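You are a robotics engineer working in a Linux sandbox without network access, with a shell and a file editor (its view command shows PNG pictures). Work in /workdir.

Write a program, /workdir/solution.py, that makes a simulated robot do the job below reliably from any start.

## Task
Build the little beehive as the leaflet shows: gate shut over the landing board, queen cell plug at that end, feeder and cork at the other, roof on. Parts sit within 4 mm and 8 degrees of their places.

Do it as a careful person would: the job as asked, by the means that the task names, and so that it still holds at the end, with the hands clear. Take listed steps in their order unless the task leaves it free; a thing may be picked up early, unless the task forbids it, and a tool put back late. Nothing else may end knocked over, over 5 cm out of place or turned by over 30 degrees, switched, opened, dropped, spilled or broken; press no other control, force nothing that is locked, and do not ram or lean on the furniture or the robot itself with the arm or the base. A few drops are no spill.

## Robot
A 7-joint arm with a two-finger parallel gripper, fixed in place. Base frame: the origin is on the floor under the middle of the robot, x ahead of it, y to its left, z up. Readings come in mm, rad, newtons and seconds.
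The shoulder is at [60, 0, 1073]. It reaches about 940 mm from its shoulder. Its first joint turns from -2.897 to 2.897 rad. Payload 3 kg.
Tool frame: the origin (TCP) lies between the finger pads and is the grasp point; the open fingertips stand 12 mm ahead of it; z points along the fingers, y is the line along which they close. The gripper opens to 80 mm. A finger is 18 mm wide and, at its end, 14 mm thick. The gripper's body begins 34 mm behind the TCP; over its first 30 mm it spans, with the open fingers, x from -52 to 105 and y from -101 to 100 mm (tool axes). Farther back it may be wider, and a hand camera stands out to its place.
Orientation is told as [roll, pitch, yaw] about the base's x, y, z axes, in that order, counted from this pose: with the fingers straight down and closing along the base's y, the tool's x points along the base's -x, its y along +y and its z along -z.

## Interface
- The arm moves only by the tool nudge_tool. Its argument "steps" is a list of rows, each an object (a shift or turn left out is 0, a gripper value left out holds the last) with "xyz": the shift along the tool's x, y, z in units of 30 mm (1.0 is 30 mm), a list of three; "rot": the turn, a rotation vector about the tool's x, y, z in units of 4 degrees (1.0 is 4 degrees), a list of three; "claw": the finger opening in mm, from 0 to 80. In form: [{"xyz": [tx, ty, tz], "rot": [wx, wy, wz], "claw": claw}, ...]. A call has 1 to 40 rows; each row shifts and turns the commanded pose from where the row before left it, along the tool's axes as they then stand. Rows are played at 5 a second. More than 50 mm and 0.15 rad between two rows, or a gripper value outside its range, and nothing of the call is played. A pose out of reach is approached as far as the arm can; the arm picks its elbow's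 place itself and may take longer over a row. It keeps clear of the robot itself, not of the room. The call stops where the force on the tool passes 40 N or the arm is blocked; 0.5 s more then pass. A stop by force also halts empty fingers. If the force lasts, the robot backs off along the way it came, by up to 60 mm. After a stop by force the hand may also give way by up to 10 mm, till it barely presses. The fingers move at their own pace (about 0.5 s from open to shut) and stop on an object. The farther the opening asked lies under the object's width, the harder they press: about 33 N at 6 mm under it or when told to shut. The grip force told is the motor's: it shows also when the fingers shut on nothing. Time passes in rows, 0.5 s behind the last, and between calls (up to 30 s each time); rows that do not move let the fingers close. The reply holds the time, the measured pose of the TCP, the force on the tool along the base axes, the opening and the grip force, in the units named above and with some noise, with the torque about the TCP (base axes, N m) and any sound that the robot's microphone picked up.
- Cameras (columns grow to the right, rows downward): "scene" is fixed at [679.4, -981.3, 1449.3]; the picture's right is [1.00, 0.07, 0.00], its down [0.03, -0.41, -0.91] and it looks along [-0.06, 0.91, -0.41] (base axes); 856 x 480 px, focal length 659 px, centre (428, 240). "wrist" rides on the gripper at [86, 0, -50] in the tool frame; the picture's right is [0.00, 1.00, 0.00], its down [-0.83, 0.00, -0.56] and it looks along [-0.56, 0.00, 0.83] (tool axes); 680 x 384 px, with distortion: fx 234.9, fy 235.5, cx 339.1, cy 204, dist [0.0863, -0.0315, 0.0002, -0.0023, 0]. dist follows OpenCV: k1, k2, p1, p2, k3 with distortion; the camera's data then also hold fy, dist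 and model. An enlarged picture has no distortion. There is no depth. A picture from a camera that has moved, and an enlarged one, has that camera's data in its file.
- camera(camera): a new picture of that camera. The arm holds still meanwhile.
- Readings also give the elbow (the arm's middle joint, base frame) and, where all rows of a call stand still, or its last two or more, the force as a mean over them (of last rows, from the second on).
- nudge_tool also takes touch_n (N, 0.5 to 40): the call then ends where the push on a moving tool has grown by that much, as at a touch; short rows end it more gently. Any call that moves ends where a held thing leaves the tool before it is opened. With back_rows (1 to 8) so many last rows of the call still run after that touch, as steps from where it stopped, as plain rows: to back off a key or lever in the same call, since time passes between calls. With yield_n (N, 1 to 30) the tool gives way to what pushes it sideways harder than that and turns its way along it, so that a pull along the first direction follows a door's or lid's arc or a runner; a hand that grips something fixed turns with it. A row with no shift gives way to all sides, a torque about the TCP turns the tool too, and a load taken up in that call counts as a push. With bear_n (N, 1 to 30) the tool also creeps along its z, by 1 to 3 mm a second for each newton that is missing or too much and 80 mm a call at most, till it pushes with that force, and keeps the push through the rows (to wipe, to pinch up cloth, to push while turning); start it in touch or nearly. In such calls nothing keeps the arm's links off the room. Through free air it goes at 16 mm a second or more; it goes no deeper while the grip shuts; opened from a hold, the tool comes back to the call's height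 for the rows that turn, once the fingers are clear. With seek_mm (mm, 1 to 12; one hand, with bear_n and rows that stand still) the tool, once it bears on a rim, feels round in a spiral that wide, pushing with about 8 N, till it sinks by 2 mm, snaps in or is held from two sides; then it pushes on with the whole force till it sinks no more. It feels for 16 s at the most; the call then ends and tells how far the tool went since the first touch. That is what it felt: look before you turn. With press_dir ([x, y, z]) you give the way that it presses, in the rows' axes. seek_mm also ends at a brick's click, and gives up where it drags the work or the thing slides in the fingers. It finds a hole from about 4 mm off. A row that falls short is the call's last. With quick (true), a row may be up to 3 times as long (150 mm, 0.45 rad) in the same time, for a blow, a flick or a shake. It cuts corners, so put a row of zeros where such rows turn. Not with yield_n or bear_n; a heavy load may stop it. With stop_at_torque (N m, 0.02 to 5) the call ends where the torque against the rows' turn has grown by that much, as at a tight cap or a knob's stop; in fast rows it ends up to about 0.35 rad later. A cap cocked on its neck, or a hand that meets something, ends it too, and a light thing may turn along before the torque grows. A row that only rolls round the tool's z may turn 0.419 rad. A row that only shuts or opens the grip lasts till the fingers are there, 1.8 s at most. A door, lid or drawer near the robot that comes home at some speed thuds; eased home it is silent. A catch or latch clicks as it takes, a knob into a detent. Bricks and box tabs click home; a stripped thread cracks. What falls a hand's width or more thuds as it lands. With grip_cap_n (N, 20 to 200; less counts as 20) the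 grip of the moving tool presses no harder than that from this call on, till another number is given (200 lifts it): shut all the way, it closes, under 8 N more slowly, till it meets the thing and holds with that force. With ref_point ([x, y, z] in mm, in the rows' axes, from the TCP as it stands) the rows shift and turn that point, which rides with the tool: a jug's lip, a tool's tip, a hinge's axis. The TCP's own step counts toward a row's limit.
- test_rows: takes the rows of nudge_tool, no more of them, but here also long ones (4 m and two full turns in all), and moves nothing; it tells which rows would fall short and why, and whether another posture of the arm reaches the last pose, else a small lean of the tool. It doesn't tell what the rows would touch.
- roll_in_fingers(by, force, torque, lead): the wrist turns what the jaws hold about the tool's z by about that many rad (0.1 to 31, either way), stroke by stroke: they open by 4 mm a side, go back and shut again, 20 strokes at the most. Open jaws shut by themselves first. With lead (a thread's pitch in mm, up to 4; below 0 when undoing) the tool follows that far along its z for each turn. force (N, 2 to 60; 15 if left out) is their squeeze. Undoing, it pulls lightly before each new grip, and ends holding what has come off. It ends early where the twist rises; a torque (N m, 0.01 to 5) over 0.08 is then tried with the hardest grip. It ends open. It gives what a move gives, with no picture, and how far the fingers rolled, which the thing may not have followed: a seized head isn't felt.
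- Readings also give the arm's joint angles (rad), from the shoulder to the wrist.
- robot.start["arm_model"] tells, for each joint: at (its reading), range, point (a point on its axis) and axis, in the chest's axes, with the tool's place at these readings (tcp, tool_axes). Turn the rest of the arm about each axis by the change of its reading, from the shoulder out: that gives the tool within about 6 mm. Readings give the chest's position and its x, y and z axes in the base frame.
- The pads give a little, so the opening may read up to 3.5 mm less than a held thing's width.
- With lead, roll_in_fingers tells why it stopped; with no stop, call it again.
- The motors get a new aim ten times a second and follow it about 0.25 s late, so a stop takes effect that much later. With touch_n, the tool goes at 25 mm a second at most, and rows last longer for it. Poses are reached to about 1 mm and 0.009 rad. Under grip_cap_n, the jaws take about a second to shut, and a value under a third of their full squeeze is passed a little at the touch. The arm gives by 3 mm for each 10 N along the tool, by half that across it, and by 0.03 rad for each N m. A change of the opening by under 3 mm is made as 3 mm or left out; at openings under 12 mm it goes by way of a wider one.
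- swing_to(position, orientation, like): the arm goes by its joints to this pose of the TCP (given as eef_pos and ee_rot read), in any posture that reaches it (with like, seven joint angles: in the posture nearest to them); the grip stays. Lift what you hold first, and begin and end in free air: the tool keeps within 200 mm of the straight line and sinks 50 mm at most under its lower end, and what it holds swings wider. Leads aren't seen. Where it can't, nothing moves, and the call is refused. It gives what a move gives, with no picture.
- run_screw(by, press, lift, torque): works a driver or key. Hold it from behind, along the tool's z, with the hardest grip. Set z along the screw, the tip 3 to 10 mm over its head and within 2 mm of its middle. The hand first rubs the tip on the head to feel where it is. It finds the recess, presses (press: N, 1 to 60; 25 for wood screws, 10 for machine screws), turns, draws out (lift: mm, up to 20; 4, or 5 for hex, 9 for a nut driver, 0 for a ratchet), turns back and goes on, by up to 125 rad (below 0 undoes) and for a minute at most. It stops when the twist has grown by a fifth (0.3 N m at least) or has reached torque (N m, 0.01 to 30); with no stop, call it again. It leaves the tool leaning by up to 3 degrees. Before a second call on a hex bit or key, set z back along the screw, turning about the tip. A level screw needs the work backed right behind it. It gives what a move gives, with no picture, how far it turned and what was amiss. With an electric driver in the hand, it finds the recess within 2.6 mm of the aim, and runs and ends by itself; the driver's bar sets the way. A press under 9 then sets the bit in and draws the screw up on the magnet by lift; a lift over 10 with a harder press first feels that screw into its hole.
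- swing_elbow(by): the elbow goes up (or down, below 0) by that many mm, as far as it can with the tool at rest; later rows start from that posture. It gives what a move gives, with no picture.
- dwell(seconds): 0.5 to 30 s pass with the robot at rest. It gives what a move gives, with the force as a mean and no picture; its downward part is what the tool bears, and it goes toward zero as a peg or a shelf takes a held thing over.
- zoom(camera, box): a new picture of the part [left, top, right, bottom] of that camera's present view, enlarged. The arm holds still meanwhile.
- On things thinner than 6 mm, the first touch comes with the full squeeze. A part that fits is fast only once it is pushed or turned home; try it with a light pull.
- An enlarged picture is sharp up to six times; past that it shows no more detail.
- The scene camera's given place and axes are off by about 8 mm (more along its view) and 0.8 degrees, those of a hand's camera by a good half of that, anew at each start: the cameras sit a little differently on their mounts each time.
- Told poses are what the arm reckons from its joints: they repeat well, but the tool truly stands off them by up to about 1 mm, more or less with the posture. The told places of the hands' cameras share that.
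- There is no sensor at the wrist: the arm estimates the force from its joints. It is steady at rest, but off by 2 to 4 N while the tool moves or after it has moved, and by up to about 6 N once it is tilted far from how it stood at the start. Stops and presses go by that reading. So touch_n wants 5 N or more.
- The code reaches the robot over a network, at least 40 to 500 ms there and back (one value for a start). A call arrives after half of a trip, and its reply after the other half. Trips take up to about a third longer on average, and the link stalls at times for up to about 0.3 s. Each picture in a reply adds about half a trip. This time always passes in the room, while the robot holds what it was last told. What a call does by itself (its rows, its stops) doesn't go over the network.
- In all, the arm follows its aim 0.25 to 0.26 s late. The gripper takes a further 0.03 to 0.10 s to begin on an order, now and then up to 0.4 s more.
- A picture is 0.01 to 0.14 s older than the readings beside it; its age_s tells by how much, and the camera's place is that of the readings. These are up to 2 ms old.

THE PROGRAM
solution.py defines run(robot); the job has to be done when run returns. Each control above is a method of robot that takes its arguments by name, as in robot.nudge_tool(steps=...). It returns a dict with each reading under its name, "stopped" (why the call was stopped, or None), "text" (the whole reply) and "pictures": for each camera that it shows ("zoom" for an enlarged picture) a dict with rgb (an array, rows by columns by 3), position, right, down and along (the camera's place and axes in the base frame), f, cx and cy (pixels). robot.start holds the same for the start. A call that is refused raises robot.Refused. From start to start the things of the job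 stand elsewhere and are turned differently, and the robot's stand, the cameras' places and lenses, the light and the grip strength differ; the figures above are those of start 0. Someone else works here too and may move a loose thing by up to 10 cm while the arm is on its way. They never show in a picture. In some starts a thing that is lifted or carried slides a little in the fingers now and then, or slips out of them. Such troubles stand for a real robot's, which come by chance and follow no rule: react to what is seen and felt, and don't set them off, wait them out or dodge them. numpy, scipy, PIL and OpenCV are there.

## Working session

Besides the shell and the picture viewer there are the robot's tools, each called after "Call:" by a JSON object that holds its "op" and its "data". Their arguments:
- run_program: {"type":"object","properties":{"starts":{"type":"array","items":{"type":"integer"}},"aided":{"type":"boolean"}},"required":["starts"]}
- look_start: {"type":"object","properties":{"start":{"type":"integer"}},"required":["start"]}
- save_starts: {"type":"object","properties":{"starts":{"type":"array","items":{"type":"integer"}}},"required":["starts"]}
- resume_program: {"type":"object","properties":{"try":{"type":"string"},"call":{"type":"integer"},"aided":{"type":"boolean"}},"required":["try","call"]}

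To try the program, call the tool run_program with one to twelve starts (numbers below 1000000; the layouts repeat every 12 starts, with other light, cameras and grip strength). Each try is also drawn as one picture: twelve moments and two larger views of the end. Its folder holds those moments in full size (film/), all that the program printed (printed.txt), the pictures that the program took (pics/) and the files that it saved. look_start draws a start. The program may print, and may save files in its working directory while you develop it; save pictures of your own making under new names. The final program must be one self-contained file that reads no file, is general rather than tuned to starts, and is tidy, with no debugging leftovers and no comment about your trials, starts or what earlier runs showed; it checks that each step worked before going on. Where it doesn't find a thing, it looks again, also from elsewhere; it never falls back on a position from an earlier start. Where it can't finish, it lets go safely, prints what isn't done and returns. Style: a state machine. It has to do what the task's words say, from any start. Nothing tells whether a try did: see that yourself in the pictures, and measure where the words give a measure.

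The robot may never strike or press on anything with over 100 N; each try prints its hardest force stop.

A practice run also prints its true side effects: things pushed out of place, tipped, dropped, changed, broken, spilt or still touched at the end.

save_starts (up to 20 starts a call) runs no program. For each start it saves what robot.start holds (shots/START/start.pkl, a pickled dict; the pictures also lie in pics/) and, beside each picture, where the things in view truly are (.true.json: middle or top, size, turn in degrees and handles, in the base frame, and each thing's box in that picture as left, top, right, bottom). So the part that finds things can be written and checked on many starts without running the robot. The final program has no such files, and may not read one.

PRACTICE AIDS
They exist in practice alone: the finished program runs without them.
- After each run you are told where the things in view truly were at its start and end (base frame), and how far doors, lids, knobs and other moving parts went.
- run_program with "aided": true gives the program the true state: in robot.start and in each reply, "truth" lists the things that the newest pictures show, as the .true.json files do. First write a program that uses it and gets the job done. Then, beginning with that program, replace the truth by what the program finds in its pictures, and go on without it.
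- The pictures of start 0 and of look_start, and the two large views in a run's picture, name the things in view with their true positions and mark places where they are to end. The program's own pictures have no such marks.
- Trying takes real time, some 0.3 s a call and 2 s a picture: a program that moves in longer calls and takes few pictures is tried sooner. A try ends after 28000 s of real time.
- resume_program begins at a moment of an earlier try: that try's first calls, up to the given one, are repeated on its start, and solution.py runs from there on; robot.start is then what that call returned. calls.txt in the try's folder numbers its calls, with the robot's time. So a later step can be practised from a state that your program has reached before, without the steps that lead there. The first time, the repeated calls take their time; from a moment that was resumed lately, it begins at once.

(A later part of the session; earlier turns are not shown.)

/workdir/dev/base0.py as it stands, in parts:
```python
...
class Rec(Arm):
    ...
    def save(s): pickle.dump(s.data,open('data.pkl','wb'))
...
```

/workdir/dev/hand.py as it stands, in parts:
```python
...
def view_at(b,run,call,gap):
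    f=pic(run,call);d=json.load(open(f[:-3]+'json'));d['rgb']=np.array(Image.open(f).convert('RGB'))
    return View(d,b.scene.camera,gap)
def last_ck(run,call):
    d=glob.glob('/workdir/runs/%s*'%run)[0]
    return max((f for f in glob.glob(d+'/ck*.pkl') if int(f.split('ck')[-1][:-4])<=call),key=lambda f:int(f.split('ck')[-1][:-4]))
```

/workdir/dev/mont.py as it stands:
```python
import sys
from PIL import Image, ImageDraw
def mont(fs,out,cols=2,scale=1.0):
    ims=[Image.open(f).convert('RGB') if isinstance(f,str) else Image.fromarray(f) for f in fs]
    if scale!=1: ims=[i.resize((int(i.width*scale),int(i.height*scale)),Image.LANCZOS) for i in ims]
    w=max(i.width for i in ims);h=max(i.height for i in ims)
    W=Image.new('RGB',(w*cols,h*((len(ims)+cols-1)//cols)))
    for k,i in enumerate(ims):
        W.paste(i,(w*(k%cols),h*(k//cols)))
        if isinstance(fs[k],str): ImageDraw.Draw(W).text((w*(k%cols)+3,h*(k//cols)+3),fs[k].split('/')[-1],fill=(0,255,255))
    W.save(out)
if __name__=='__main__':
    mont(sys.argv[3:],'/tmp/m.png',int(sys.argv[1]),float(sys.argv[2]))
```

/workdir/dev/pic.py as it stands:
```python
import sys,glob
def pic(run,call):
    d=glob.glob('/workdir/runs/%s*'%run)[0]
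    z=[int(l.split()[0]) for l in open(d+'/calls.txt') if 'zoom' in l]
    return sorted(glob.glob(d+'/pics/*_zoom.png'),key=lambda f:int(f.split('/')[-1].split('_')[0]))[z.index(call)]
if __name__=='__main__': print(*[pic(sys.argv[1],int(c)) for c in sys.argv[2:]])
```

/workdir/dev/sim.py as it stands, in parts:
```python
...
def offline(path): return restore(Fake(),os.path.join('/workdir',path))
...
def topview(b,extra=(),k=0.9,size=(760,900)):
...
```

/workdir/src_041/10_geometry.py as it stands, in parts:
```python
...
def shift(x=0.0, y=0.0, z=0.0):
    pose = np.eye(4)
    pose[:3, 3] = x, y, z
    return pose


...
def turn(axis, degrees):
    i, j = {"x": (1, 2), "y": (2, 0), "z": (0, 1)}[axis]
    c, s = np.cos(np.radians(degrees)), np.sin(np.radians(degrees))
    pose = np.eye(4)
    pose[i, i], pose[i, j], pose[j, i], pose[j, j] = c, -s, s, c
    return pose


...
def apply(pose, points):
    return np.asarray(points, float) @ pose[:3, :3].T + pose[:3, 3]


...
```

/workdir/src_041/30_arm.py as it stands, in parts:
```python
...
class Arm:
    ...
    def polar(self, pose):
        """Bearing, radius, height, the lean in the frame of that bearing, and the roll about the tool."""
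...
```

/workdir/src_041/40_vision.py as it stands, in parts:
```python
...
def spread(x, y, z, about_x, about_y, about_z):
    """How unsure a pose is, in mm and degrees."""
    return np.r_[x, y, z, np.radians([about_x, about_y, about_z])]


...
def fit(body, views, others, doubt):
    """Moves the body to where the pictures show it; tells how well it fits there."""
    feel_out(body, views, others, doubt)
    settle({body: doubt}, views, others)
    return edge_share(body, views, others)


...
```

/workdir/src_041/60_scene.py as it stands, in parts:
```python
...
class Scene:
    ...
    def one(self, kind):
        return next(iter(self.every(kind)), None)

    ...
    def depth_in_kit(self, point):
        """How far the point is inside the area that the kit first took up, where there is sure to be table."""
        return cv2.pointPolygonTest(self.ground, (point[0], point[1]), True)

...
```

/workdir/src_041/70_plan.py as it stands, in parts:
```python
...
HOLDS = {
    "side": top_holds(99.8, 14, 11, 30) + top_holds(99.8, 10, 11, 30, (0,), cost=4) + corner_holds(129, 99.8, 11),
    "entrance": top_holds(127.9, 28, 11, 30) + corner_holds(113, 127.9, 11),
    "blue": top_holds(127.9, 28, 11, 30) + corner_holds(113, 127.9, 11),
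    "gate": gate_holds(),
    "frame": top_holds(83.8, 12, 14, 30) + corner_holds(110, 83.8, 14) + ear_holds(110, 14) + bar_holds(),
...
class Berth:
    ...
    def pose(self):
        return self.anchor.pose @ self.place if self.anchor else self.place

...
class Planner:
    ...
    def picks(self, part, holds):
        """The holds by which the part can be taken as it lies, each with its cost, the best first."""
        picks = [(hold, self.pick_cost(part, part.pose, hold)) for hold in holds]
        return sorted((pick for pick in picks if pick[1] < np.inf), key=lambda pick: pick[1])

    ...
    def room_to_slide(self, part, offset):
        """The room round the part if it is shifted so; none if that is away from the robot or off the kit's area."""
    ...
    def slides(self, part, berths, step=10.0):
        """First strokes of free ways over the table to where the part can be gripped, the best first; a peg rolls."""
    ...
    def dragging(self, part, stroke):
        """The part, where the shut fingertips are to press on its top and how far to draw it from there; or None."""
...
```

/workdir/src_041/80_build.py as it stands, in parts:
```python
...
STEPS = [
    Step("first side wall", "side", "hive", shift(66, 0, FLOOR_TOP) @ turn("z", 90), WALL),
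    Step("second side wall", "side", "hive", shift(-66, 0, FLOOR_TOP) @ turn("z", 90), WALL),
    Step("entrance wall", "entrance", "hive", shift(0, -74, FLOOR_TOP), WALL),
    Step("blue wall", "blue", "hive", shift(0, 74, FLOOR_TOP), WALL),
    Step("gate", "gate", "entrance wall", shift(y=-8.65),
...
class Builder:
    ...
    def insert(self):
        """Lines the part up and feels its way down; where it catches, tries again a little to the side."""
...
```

View /tmp/m.png

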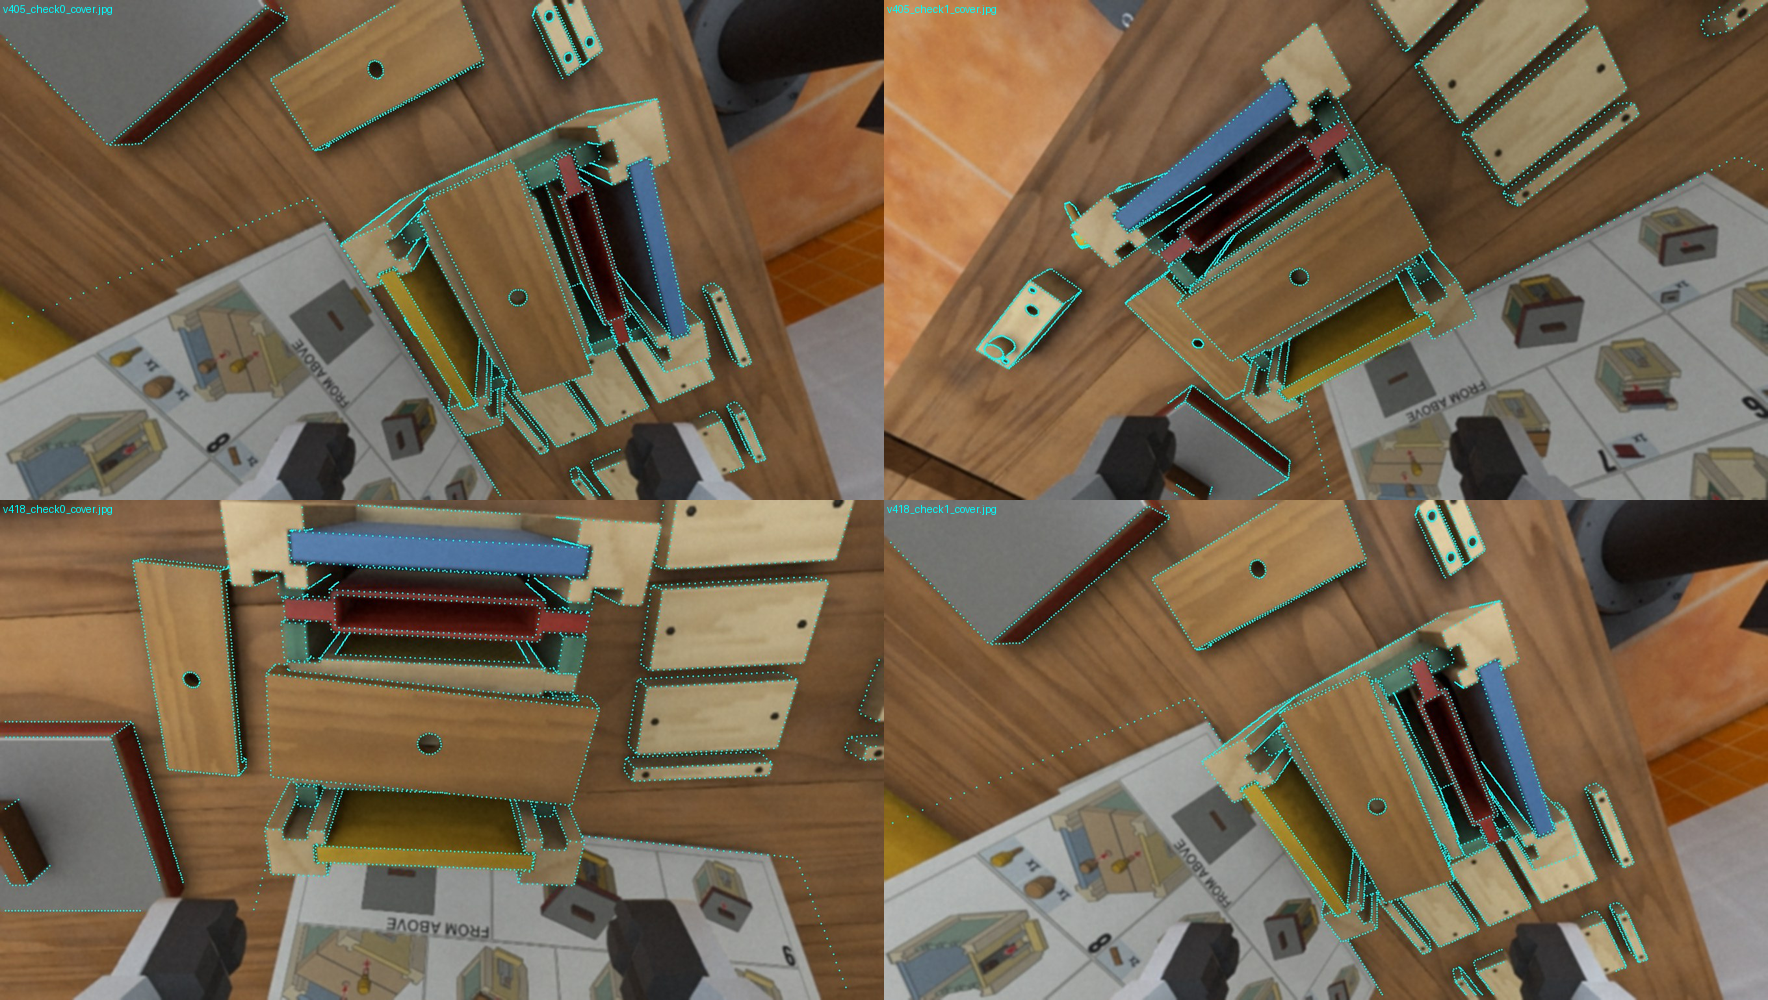

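```bash
cd /workdir; sed -n 196,239p runs/041_start170/log.txt | cut -c1-200; echo; for d in runs/04[01]_start*; do echo -n "$d: "; awk '/STATE/{s=$0} /measure/{ if (s ~ /frame|feeder/) {n=split($0,a,"] "); last[s2=substr(s,index(s,"check")+6)]=a[n-1]} } END{for(k in last) printf "%s %s] | ",substr(k,1,7),last[k]; print ""}' $d/log.txt; done | cut -c1-200
```

```text
[215 701s] CHECKPOINT 215 5 table 740.4
[215 701s] STATE locate first frame
[215 701s] STATE plan first frame
[216 705s]   route hold [  0.    0.   83.8   0.  180.    0. ] tool polar [ 82.07 591.06 824.24  -0.01  -0.01  52.88] berth hive [ 42.02 596.58 871.91  -0.    -0.    83.74]
[216 705s] STATE grasp first frame
[219 709s]   sight frame 0.94 [-0.42 -0.67  0.2   0.01  0.35  0.02]
[222 712s]   gap 13.1 squeeze 30.8
[224 714s]   in hand 0.64 [-0.68 -0.93  0.71 -1.47  0.16  0.45]
[224 714s] STATE carry first frame
[226 723s]   confirm hive 0.76 [-0.26 -0.34 -0.01]
[227 725s] STATE insert first frame
[229 727s]   in hand 0.81 [-0.09 -0.85  0.47 -1.74 -0.35  0.19]
[229 727s]   anchor 0.77 [478.39 381.53 125.73]
[229 727s]   line 100 miss [0.14 2.69] [ 0.11  2.47 -1.01  1.86  0.01 -0.23]
[231 730s]   in hand 0.80 [-0.12 -0.83  0.56 -1.75 -0.36  0.17]
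[231 731s]   anchor 0.76 [478.52 381.48 125.73]
[231 731s]   line 100 miss [1.35 0.4 ] [ 1.33  0.19 -0.2   0.47 -0.26 -0.21]
[233 737s]   in hand 0.88 [-0.09 -0.81 -0.65 -1.74 -1.6   0.13]
[233 738s]   anchor 0.65 [478.2  381.42 125.72]
[233 738s]   line 8 miss [1.73 0.22] [ 1.68  0.    1.46  0.2  -1.34  0.22]
[235 742s]   in hand 0.87 [-0.13 -0.8   0.   -1.73 -0.83  0.13]
[235 742s]   anchor 0.66 [478.67 381.43 125.73]
[235 742s]   line 8 miss [0.59 0.83] [-0.56 -0.65 -0.26 -0.4   0.39  0.2 ]
[237 745s]   in hand 0.88 [-0.07 -0.81 -0.71 -1.56 -1.7   0.13]
[237 745s]   anchor 0.66 [478.55 381.37 125.71]
[237 745s]   line 8 miss [0.68 1.21] [ 0.65 -0.99  0.5  -0.57 -0.48  0.23]
[239 748s]   in hand 0.87 [-0.08 -0.81 -0.61 -1.73 -1.55  0.12]
[239 748s]   anchor 0.67 [478.63 381.47 125.7 ]
[239 748s]   line 8 miss [0.17 0.56] [ 0.13  0.3   0.3   0.29 -0.19 -0.27]
[240 751s]   stop: stopped in row 6: the force on the tool changed by as much as was asked; the commanded pose now lies on the row's line, as far along as the tool got [-0.9  2.2  2.1]
[240 751s]   off [ 41.97 596.38 867.86  -0.03  -0.02  83.59] [-0.65 -1.22 -6.03  0.14 -0.36 -0.04] [216.  54. 128.] [ 0.77  0.41 -0.03  2.06 -0.02  0.64 -1.44]
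[240 751s]   down [0. 0. 0.] height 3.0 [-0.9  2.2  2.1]
[240 751s] STATE release first frame
[243 754s] STATE check first frame
[248 762s]   confirm hive 0.6 [0.35 0.42 0.1 ]
[248 763s]   measure [0.57 0.63 1.02 0.95 1.02 0.95] [-1.04 14.24 10.48] 0.1
[248 763s] STATE shove first frame
[251 768s]   confirm hive 0.77 [ 0.06 -0.05  0.04]
[254 773s]   shoved [-1.9  1.8  0.1] [-0.59 -0.18  0.18  0.05 -0.1   0.23]
[256 775s] STATE check first frame
[261 783s]   confirm hive 0.64 [-0.26 -0.09 -0.01]
[261 785s]   measure [1.03 0.97 0.3  0.49 0.3  0.34] [-2.54 -0.49  0.74] 0.3
[261 786s] STATE choose first frame
[261 786s] CHECKPOINT 261 6 table 740.4

runs/040_start156: second  [-0.32 -0.19  0.04] | feeder [-0.98  0.2   0.29] | third f [-0.48 -0.35 -0.27] | first f [ 0.23 -0.67  0.23] | 
runs/040_start157: second  [ 0.02  0.17 -0.18] | feeder [0.39 0.49 0.1 ] | third f [ 0.41  0.08 -0.61] | first f [-0.76 -0.55 -0.17] | 
runs/040_start158: second  [-0.31  0.2  -0.13] | feeder [-0.35  0.14  0.16] | third f [-0.13  0.1  -0.6 ] | first f [-0.25 -0.57 -0.43] | 
runs/040_start159: second  [ 0.19 -0.46  1.1 ] | feeder [ 1.27 -0.07  0.44] | third f [ 0.18 -0.05  0.76] | first f [-1.22 -0.41  1.49] | 
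runs/040_start160: second  [-0.48  0.12  1.41] | feeder [ 1.18 -0.31  0.48] | third f [0.02 0.45 0.97] | first f [0.37 0.02 1.25] | 
runs/040_start161: 
runs/040_start162: second  [0.35 0.26 0.23] | feeder [ 2.73  0.08 -0.47] | third f [0.44 0.32 0.3 ] | first f [1.35 0.11 0.36] | 
runs/040_start163: second  [-0.29 -0.23  0.79] | feeder [-0.55 -0.67  0.11] | third f [0.29 0.2  0.12] | first f [1.25 0.05 0.76] | 
runs/040_start164: second  [-0.25 -0.12  0.15] | feeder [1.8  0.06 0.29] | third f [ 0.14  0.08 -0.  ] | 802s] S [318 804s] | first f [-0.53 -0.44  0.17] | 
runs/040_start165: second  [0.53 0.25 0.84] | feeder [ 1.23 -0.72  0.47] | third f [-0.02  0.11  0.68] | first f [-0.62 -0.19  1.12] | 
runs/040_start166: second  [-0.34  0.1   0.7 ] | feeder [ 0.14  0.16 -0.15] | third f [0.46 0.29 0.13] | first f [1.27 0.53 0.61] | 
runs/040_start167: second  [-1.18  0.28  0.23] | feeder [-0.46  0.19  0.09] | third f [-0.81  0.01  0.16] | first f [-1.65 -0.36  0.69] | 
runs/041_start154: second  [-0.31 -0.49  0.06] | feeder [ 0.39 -0.25  0.2 ] | third f [ 0.36 -0.39 -0.04] | first f [ 1.94 -0.27  0.81] | 
runs/041_start161: second  [0.14 0.12 0.34] | feeder [ 2.02 -0.07 -0.18] | third f [-0.    0.18  0.16] | first f [ 2.35 -0.84  0.45] | 
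runs/041_start168: second  [ 0.17 -0.32  0.46] | feeder [-0.79 -0.01  0.36] | third f [-0.79 -0.05  0.22] | first f [ 0.63 -0.62  0.58] | 
runs/041_start169: second  [0.72 0.41 0.45] | feeder [ 0.74 -0.22 -0.03] | third f [0.07 0.18 0.06] | first f [ 0.42 -0.13  0.48] | 
runs/041_start170: second  [0.05 0.19 0.06] | feeder [0.55 0.37 0.12] | third f [-0.14  0.12  0.3 ] | first f [-2.54 -0.49  0.74] | 
runs/041_start171: second  [ 0.7  -0.09  0.07] | third f [ 0.58 -0.02  0.12] | 971s] S [373 975s] | first f [0.63 0.13 0.34] | 
runs/041_start172: second  [-0.26 -0.28  0.8 ] | feeder [ 0.59 -0.11  0.01] | 646s] S [202 648s] | third f [ 0.04 -0.05  0.46] | first f [-1.5  -0.23  1.05] | 
runs/041_start173: second  [0.14 0.01 1.28] | feeder [ 2.31 -0.28 -0.11] | third f [-0.33  0.48  0.3 ] | first f [ 0.77 -0.05  0.8 ] | 
runs/041_start174: second  [-0.22 -0.14  0.  ] | feeder [-2.2  -0.34  0.12] | third f [-0.09  0.11  0.51] | first f [ 0.92 -0.2   0.64] | 
runs/041_start175: 
runs/041_start176: second  [ 0.22 -0.74 -0.15] | feeder [1.04 0.1  0.26] | third f [-0.01 -0.38 -0.35] | first f [ 0.68 -0.36  0.65] | 
runs/041_start177: second  [0.09 0.26 1.05] | feeder [1.9  0.13 0.07] | third f [1.06 0.11 0.65] | first f [-0.27 -0.22  1.11] | 
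```

```bash
cd /workdir; cat > /tmp/c1.py <<'EOF'
import sys
sys.path.insert(0,'/workdir/dev')
from pic import pic
from PIL import Image
fs=[]
for c in (261,290,321,380,391,405):
    try:
        f=pic('041_start170',c); im=Image.open(f); im.save('/tmp/p%d.png'%c); fs.append('/tmp/p%d.png'%c)
    except Exception as e: print(c,e)
print(*fs)
EOF
python3 dev/mont.py 3 0.9 runs/041_start170/v261_check0_frame.jpg runs/041_start170/v261_check1_frame.jpg runs/041_start170/v380_check0_feeder.jpg >/dev/null; python3 dev/mont.py 2 0.65 runs/041_start170/v261_check0_frame.jpg runs/041_start170/v261_check1_frame.jpg runs/041_start170/v380_check0_feeder.jpg runs/041_start170/v380_check1_feeder.jpg
```

```text
(no output)
```

View /tmp/m.png

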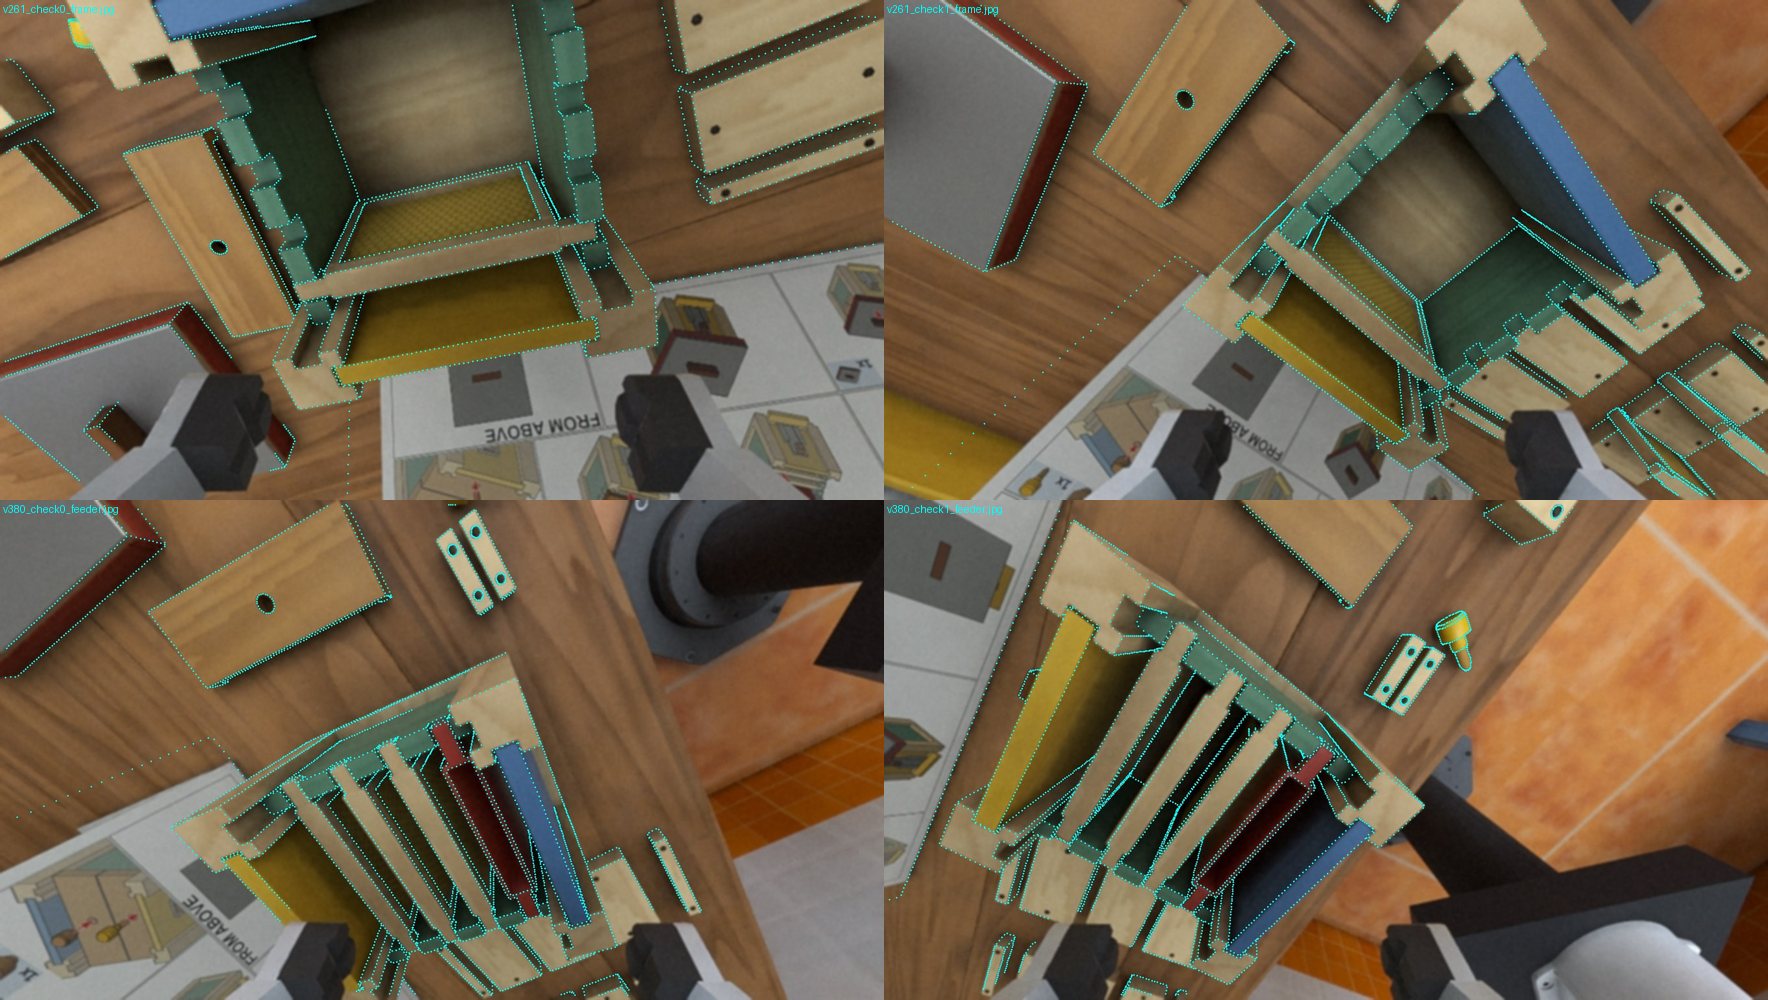

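```bash
cd /workdir; grep -h -B1 -A7 "STATE centre" runs/0[34]*/log.txt | grep -E "measure|shoved|centre|confirm|SETB" | cut -c1-150 | head -40; echo ------; grep -n -A70 "STATE locate feeder" runs/041_start171/log.txt | cut -c1-190 | head -75
```

```text
[408 1106s]   measure [0.99 0.34 0.33] [ 3.2  -0.28  0.87] 0.2
[408 1106s] STATE centre first frame
[411 1112s]   confirm hive 0.71 [ 0.05 -0.17  0.06]
[414 1116s]   shoved [-1.9 -0.4  1.4] [-0.5  -0.1  -0.37 -0.14  0.01 -0.13]
[421 1124s]   confirm hive 0.74 [-0.21  0.13 -0.03]
[421 1125s]   measure [0.95 0.92 0.3 ] [ 2.92 -0.23  0.62] 0.2
[524 1311s]   measure [1.07 0.98 0.98] [-3.45  0.09  0.09] 0.8
[524 1311s] STATE centre feeder
[527 1316s]   confirm hive 0.69 [ 0.16 -0.72  0.18]
[530 1320s]   shoved [-2.8  3.5  1.1] [-0.   -0.57 -0.08 -0.13 -0.07  0.06]
[537 1329s]   confirm hive 0.68 [-0.14  0.43 -0.23]
[537 1331s]   measure [1.08 1.06 1.01] [-0.56 -0.74 -0.06] 0.8
[287 774s]   measure [1.14 0.48 0.27] [-3.03 -0.91  0.61] 0.8
[287 775s] STATE centre first frame
[291 779s]   confirm hive 0.77 [-0.12  0.3  -0.07]
[294 783s]   shoved [1.  1.  1.3] [-0.56  0.42  0.49 -0.05  0.05 -0.06]
[301 791s]   confirm hive 0.75 [-0.23 -0.29  0.01]
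[301 792s]   measure [1.16 1.13 0.31] [-1.22 -0.75  0.36] 0.5
[355 925s]   measure [0.95 0.6  0.66] [3.01 0.41 0.14] 0.6
[355 926s] STATE centre feeder
[358 932s]   confirm hive 0.67 [-0.06  0.65  0.1 ]
[361 936s]   shoved [-0.7  1.7 -0.8] [-0.69  0.24  0.28 -0.12 -0.17  0.02]
[368 947s]   confirm hive 0.68 [ 0.2  -0.67 -0.11]
[368 948s]   measure [0.96 0.93 0.63] [1.54 0.29 0.18] 0.7
[355 986s]   measure [1.12 1.05 0.63 0.66 0.65 0.9 ] [ 3.78 -0.11 -0.74] 0.1
[355 987s] STATE centre feeder
[358 993s]   confirm hive 0.68 [ 0.02 -0.41 -0.1 ]
[361 998s]   shoved [ 2.1 -0.4  0.1] [ 0.66  0.1   0.47  0.25 -0.25 -0.26]
[368 1015s]   confirm hive 0.73 [-0.01  0.35  0.06]
[368 1019s]   measure [1.14 1.07 1.11 1.04 0.64 0.96] [ 2.02 -0.07 -0.18] 0.4
------
331:[363 958s] STATE locate feeder
332-[363 958s] STATE plan feeder
333-[364 961s]   route hold [  0.     0.    84.72   0.   165.     0.  ] tool polar [ 55.83 824.02 824.83   0.23  -0.13  60.16] berth hive [ 31.15 661.96 879.94   0.25   0.07 105.83]
334-[364 961s] STATE grasp feeder
335-[367 965s]   sight feeder 0.95 [ 0.42 -0.17 -1.03  0.02  0.08  0.41]
336-[370 968s]   gap 19.4 squeeze 33.1
337-[372 971s]   in hand 0.65 [-0.31 -0.26  1.25 -1.15 -0.27 -0.1 ]
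338-[372 971s] STATE carry feeder
339-[373 975s]   stop: stopped in row 12: the held thing left the tool; the commanded pose is now the measured one [-1.5 -0.7 -2.5]
340-[373 975s]   off [ 31.31 668.65 994.9    0.25   0.07 105.67] [-128.31  -89.28   27.02    2.46    1.09    9.46] [107.  85.  94.] [ 0.67  0.65  0.04  1.31  0.23  1.18 -1.61]
341-[373 975s] SETBACK  the arm did not arrive (stopped in row 12: the held thing left the tool; the commanded pose is now the measured one)
342-[373 975s] STATE recover feeder
343-[373 975s] SETBACK  the feeder slipped out of the fingers
344-[373 975s] STATE recover feeder
345-[393 1049s]   refind feeder [647. 465. 748.] (np.float64(1.06), array([646., 465., 749.]), array([-0., -1., -0.]))
346-[393 1049s]   refound feeder [646. 465. 749.] up [-0. -1. -0.]
347:[393 1049s] STATE locate feeder
348-[393 1049s] STATE plan feeder
349-[393 1139s]   RESCUE None
350-[393 1152s] SETBACK  there is no grip on the feeder
351-[393 1152s] STATE recover feeder
352-[412 1205s]   elbow [ 0.43  0.79  0.32  1.44 -0.37  0.76 -2.77] [ 27. -34.  -5.]
353-[413 1206s]   elbow [ 0.62  0.76  0.07  1.45 -0.13  0.73 -2.89] [ 7. -8.  0.]
354-[414 1226s]   refind feeder [647. 465. 748.] (np.float64(1.09), array([646., 465., 749.]), array([ 0., -1.,  0.]))
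355-[414 1226s]   refound feeder [646. 465. 749.] up [ 0. -1.  0.]
356:[414 1226s] STATE locate feeder
357-[414 1226s] STATE plan feeder
358-[414 1309s]   RESCUE None
359-[414 1321s] SETBACK  there is no grip on the feeder
360-[414 1321s] STATE recover feeder
361-[420 1346s]   elbow [ 0.89  0.85 -0.41  1.11  0.56  1.39  0.99] [-22.  32.  -7.]
362-[421 1347s]   elbow [ 0.79  0.83 -0.25  1.12  0.45  1.36  1.03] [-14.  20.  -3.]
363-[434 1377s]   elbow [ 0.41  0.79  0.34  1.43 -0.39  0.77 -2.76] [ 29. -36.  -6.]
364-[435 1378s]   elbow [ 0.63  0.76  0.05  1.44 -0.11  0.74 -2.9 ] [ 4. -6. -0.]
365-[436 1394s]   refind feeder [646. 465. 748.] (np.float64(1.08), array([646., 465., 749.]), array([ 0., -1.,  0.]))
366-[436 1394s]   refound feeder [646. 465. 749.] up [ 0. -1.  0.]
367:[436 1394s] STATE locate feeder
368-[436 1395s] STATE plan feeder
369-[436 1440s]   RESCUE None
370-[436 1444s] SETBACK  there is no grip on the feeder
371-[436 1444s] STATE recover feeder
372-[442 1467s]   elbow [ 0.9   0.85 -0.43  1.12  0.58  1.39  0.98] [-23.  33.  -7.]
373-[443 1467s]   elbow [ 0.81  0.82 -0.28  1.13  0.47  1.36  1.02] [-15.  22.  -3.]
374-[456 1514s]   elbow [ 0.42  0.79  0.32  1.43 -0.38  0.77 -2.75] [ 27. -34.  -6.]
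375-[457 1514s]   elbow [ 0.67  0.75  0.    1.46 -0.06  0.72 -2.92] [ 0. -1.  0.]
376-[458 1526s]   refind feeder [647. 465. 748.] (np.float64(0.89), array([646., 466., 749.]), array([-0., -1.,  0.]))
377-[458 1526s]   refound feeder [646. 466. 749.] up [-0. -1.  0.]
378:[458 1526s] STATE locate feeder
379-[458 1526s] STATE plan feeder
380-[458 1531s]   RESCUE None
381-[458 1534s] SETBACK  there is no grip on the feeder
382-[458 1534s] STATE recover feeder
383-[461 1544s]   elbow [ 1.01  0.37 -0.56  1.68  0.18  1.43 -0.12] [-22.  39.  -4.]
384-[462 1545s]   elbow [ 1.01  0.37 -0.56  1.68  0.18  1.43 -0.12] [-22.  39.  -4.]
385-[465 1548s]   elbow [ 0.94  0.87 -0.51  1.1   0.65  1.42  0.96] [-26.  39. -11.]
386-[466 1549s]   elbow [ 0.84  0.84 -0.34  1.11  0.52  1.38  1.  ] [-18.  26.  -5.]
387-[473 1569s]   elbow [ 0.92  0.8  -0.36  1.22  0.49  1.23  1.28] [-23.  30.  -6.]
388-[474 1570s]   elbow [ 0.76  0.77 -0.13  1.23  0.32  1.19  1.35] [-8. 11. -2.]
389-[480 1577s]   elbow [ 0.32  0.82  0.46  1.43 -0.52  0.79 -2.69] [ 40. -49. -12.]
390-[481 1578s]   elbow [ 0.43  0.79  0.31  1.44 -0.37  0.76 -2.76] [ 27. -33.  -6.]
391-[482 1588s]   refind feeder [646. 466. 748.] (np.float64(0.88), array([646., 465., 749.]), array([-0.  , -1.  , -0.01]))
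392-[482 1588s]   refound feeder [646. 465. 749.] up [-0.   -1.   -0.01]
393:[482 1588s] STATE locate feeder
394-[482 1588s] STATE plan feeder
395-[482 1591s]   RESCUE None
396-[482 1592s] SETBACK  there is no grip on the feeder
397-[482 1592s] STATE recover feeder
398-[501 1634s]   elbow [ 0.34  0.81  0.43  1.43 -0.48  0.78 -2.71] [ 37. -45. -10.]
399-[502 1635s]   elbow [ 0.46  0.78  0.27  1.44 -0.32  0.75 -2.79] [ 23. -29.  -4.]
400-[503 1650s]   refind feeder [647. 465. 748.] (np.float64(1.09), array([646., 466., 749.]), array([ 0., -1.,  0.]))
401-[503 1650s]   refound feeder [646. 466. 749.] up [ 0. -1.  0.]
402:[503 1650s] STATE locate feeder
403-[503 1650s] STATE plan feeder
404-[503 1680s]   RESCUE None
405-[503 1682s] SETBACK  there is no grip on the feeder
```

View /workdir/runs/041_start171/film.png

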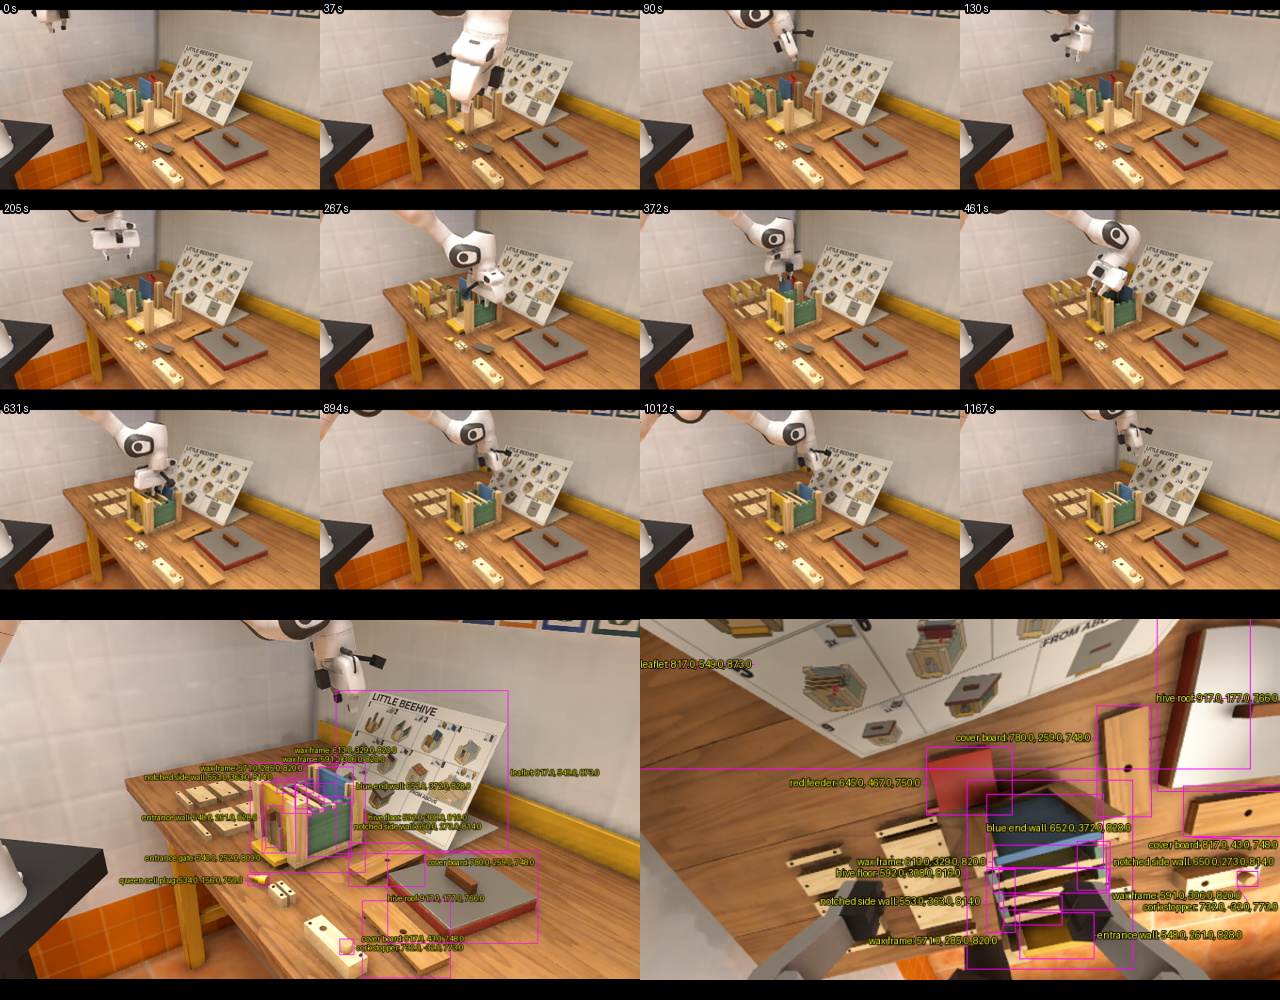

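```bash
cd /workdir; cat > /tmp/f1.py <<'EOF'
import sys,re
sys.path.insert(0,'/workdir/dev'); exec(open('/workdir/dev/hand.py').read())
run='041_start171'
b=offline(last_ck(run,370)); sc=b.scene;P=b.planner
g=sc.one('feeder'); b.part=g; b.step=STEPS[8]
calls=[int(l.split()[0]) for l in open('/workdir/runs/%s/calls.txt'%run) if 'zoom' in l and 383<int(l.split()[0])<=393]
views=[view_at(b,run,c,44) for c in calls]
res=[]
for yaw in (-49,131):
    p=turn('z',yaw)@turn('x',-90); g.pose=shift(*np.array([646,465,750])-apply(p,g.shape.middle))@p
    s=fit(g,views,sc.bodies,spread(3,3,2,1,1,3)); res.append((s,g.pose)); print(yaw,s,g.pose[2,:3])
g.pose=max(res,key=lambda r:r[0])[1]
pickle.dump(g.pose,open('/tmp/feeder171.pkl','wb'))
Image.fromarray(topview(b)).save('/tmp/top.png')
berths=b.berths()
t=time.time();st=P.slides(g,berths);print('slides',st,time.time()-t)
for s in st: print(s,P.dragging(g,s) is not None)
print('picks',P.picks(g,HOLDS['feeder']))
print(b.arm.polar(shift(*g.middle)), 'room0',P.room_to_slide(g,np.zeros(3)),sc.depth_in_kit(g.middle))
for a in range(0,360,30): 
    s=50*turn('z',a)[:3,0]; print(a,round(P.room_to_slide(g,s*.4),1),round(P.room_to_slide(g,s),1),P.dragging(g,s) is not None)
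EOF
python3 /tmp/f1.py; sed -n 1,70p src/70_plan.py; sed -n 110,160p src/70_plan.py
```

```text
-49 0.5995468464598288 [ 0.   -1.    0.01]
131 0.8039939616688762 [-0. -1.  0.]
slides [array([20.69, -8.49,  0.  ]), array([-85.52,  97.91,   0.  ]), array([-78.94,  90.38,   0.  ]), array([-92.1 , 105.44,   0.  ]), array([-98.67, 112.97,   0.  ]), array([-105.25,  120.51,    0.  ])] 2.3211441040039062
[20.69 -8.49  0.  ] False
[-85.52  97.91   0.  ] False
[-78.94  90.38   0.  ] False
[-92.1  105.44   0.  ] False
[-98.67 112.97   0.  ] False
[-105.25  120.51    0.  ] False
picks []
[ 38.42 748.49 749.3    0.     0.   141.58] room0 0.08861616355477508 116.9310713059488
0 -inf -inf False
30 -inf -inf False
60 -inf -inf False
90 -inf -inf False
120 5.3 8 False
150 -2.3 -4.9 False
180 -4.5 -6.0 False
210 -5.8 -8.7 False
240 -5.5 -4.6 False
270 -4.6 -4.6 False
300 -3.6 -4.6 False
330 4.1 -inf False

# ---------------------------------------------------------------- grips and places


@dataclasses.dataclass(eq=False)
class Hold:
    """A way to grip a part: the tool's pose in the part's frame, before and after the fingers shut."""
    pose: np.ndarray
    width: float
    opening: float
    cost: float = 0.0
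    approach: np.ndarray = None

    def __post_init__(self):
        if self.approach is None:
            self.approach = self.pose


def pinches(point, width, opening, yaws=(0, 180), tilt=0, cost=0.0):
    """Grips from above that close along y, or along x for a yaw of 90; the hand leans by the tilt."""
    lean = turn("z", yaws[0]) @ turn("y", tilt) @ turn("z", -yaws[0])
    return [Hold(shift(*point) @ lean @ turn("z", yaw) @ DOWN, width, opening, cost) for yaw in yaws]


def lowest_corner(tilt):
    """How far the fingers' lowest corner lies from the TCP when the hand leans: towards the lean, and down."""
    sin, cos = np.sin(np.radians(abs(tilt))), np.cos(np.radians(tilt))
    return 9 * cos - FINGERTIP * sin, FINGERTIP * cos + 9 * sin


def top_holds(top, depth, width, opening, tilts=(0, -15, 15, -30, 30), offsets=(0,), cost=0.0):
    """Grips on the top edge of an upright part, whose lowest corner is the depth below it."""
    holds = []
    for tilt, offset in itertools.product(tilts, offsets):
        point = offset, 0, top - depth + lowest_corner(tilt)[1]
        holds += pinches(point, width, opening, tilt=tilt, cost=cost + abs(tilt) / 8 + abs(offset) / 12)
    return holds


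def tipping_holds():
    """Grips for a feeder beyond upright reach: the far finger tips it into the leaning hand."""
    holds = []
    for hold, side, (tip, lean) in itertools.product(top_holds(83.8, 22, 20, 80, (0, -15, 15), (0, -30, 30)), SIGNS,
                                                     ((8, 10), (13, 18), (14, 23), (14, 28))):
        tipped = shift(y=9.7 * side) @ turn("x", -tip * side) @ shift(y=-9.7 * side) @ shift(*hold.pose[:3, 3])
        approach = tipped @ turn("x", (tip - lean) * side) @ shift(*-hold.pose[:3, 3]) @ hold.pose
        holds.append(Hold(hold.pose, 20, 80, hold.cost + 4 + lean / 4, approach))
    return holds


def corner_holds(length, height, width):
    """Grips on the faces at a plate's corners, by which it is turned a quarter round in its own plane."""
    holds = []
    for side, end, tilt in itertools.product(SIGNS, SIGNS, (30, 45, 60)):
        point = side * (length / 2 - 9), 0, height / 2 + end * (height / 2 - 9)
        holds += pinches(point, width, width + 16, tilt=side * (90 - end * tilt), cost=8)
    return holds


def ear_holds(length, width):
    """Grips across an ear of a part that lies on its face, by which it is moved or stood on its other end."""
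    holds = []
    for side, face, lean in itertools.product(SIGNS, SIGNS, (4, 18, 30, 45, 58)):
        ahead, depth = lowest_corner(lean)
        point = side * (length / 2 + 2 + 18 * np.cos(np.radians(lean)) - ahead), 0, depth + 1.8 - width / 2
        holds += [Hold(shift(z=80) @ turn("x", 90 * face) @ hold.pose, 8, 22, 8)
                  for hold in pinches(point, 8, 22, tilt=side * lean)]
    return holds


    for skew, lean in itertools.product((0, -14, 14, -28, 28), (0, 20, 40)):
        ahead, depth = lowest_corner(lean)
        lying = turn("x", -90) @ shift(y=-7) @ turn("z", skew)
        holds += [Hold(lying @ hold.pose, width + abs(skew) / 12, width + 16, 3 + abs(skew) / 7 + lean / 20)
                  for hold in pinches((0, -ahead if lean else 0, depth - 8), width, width, ACROSS, lean)]
    return holds


def odd_holds(part, table):
    """Yields grips that close level on any spot of a part, however it lies, where friction will hold it."""
    shape, random = part.shape, np.random.default_rng(0)
    points = apply(part.pose, np.vstack([shape.skin, shape.points, shape.points]))
    normals = np.vstack([shape.normals, shape.first, shape.second]) @ part.pose[:3, :3].T
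    for yaw, lean in itertools.product(np.arange(0, 360, 7.5), (0, -15, 15, -30, 30, -45, 45)):
        for x, y, z in apply(part.pose, random.permutation(shape.points)[:30]):
            height = max(z + 7, table + lowest_corner(lean)[1] + 1.5)
            tool = shift(x, y, height) @ turn("z", yaw) @ turn("y", lean) @ DOWN
            local = apply(inv(tool), points)
            between = ((local > (-9, -62, -6)) & (local < (9, 62, FINGERTIP - 2))).all(1)
            if not between.any():
                continue
            local, facing = local[between], normals[between] @ tool[:3, 1]
            low, high = local[:, 1].min(), local[:, 1].max()
            left = local[(local[:, 1] < low + 1) & (facing < -0.8)]
            right = local[(local[:, 1] > high - 1) & (facing > 0.8)]
            if 4 < high - low < 62 and min(len(left), len(right)) > 1:
                skew = np.linalg.norm((left[:, None] - right)[..., ::2], axis=2).min() / (high - low)
                lever = np.linalg.norm((part.middle - tool[:3, 3])[:2])
                shallow = max(left[:, 2].min(), right[:, 2].min(), 3) - 3
                if skew < 0.7:
                    yield Hold(inv(part.pose) @ tool @ shift(y=(low + high) / 2), high - low, high - low + 12,
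                               6 * skew + lever / 15 + shallow)


HOLDS = {
    "side": top_holds(99.8, 14, 11, 30) + top_holds(99.8, 10, 11, 30, (0,), cost=4) + corner_holds(129, 99.8, 11),
    "entrance": top_holds(127.9, 28, 11, 30) + corner_holds(113, 127.9, 11),
    "blue": top_holds(127.9, 28, 11, 30) + corner_holds(113, 127.9, 11),
    "gate": gate_holds(),
    "frame": top_holds(83.8, 12, 14, 30) + corner_holds(110, 83.8, 14) + ear_holds(110, 14) + bar_holds(),
    "feeder": (top_holds(83.8, 13, 20, 40, offsets=(0, -25, 25)) + tipping_holds()
               + corner_holds(99.4, 83.8, 20) + ear_holds(99.4, 19.4)),
    "cover": top_holds(15.8, 10.8, 57, 67, (0, -15, 15), (0, -25, 25, -45, 45)),
    "plug": peg_holds(20) + [Hold(turn("x", -90) @ hold.pose, 42, 56, 8) for hold in pinches((0, 7, 4.5), 42, 56)],
    "cork": peg_holds(21),
    "roof": top_holds(52, 20.5, 16, 40, (0, -12, 12)),
}
POST_HOLDS = [hold for a in SIGNS for b in SIGNS for hold in pinches((74 * a, 74.2 * b, POST_TOP - 4), 30, 44)]
GATE_SHELVES = [("cover", (0, 0, 16), (80, 100)), *[("roof", (0, 54 * a, 28), (65, 90, 115)) for a in SIGNS],
                *[("roof", (64 * a, 0, 28), (0,)) for a in SIGNS]]
PLATE_SHELVES = [("wall rack", (0, y, 18), range(0, 180, 30)) for y in (35, 105, 180)]
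```

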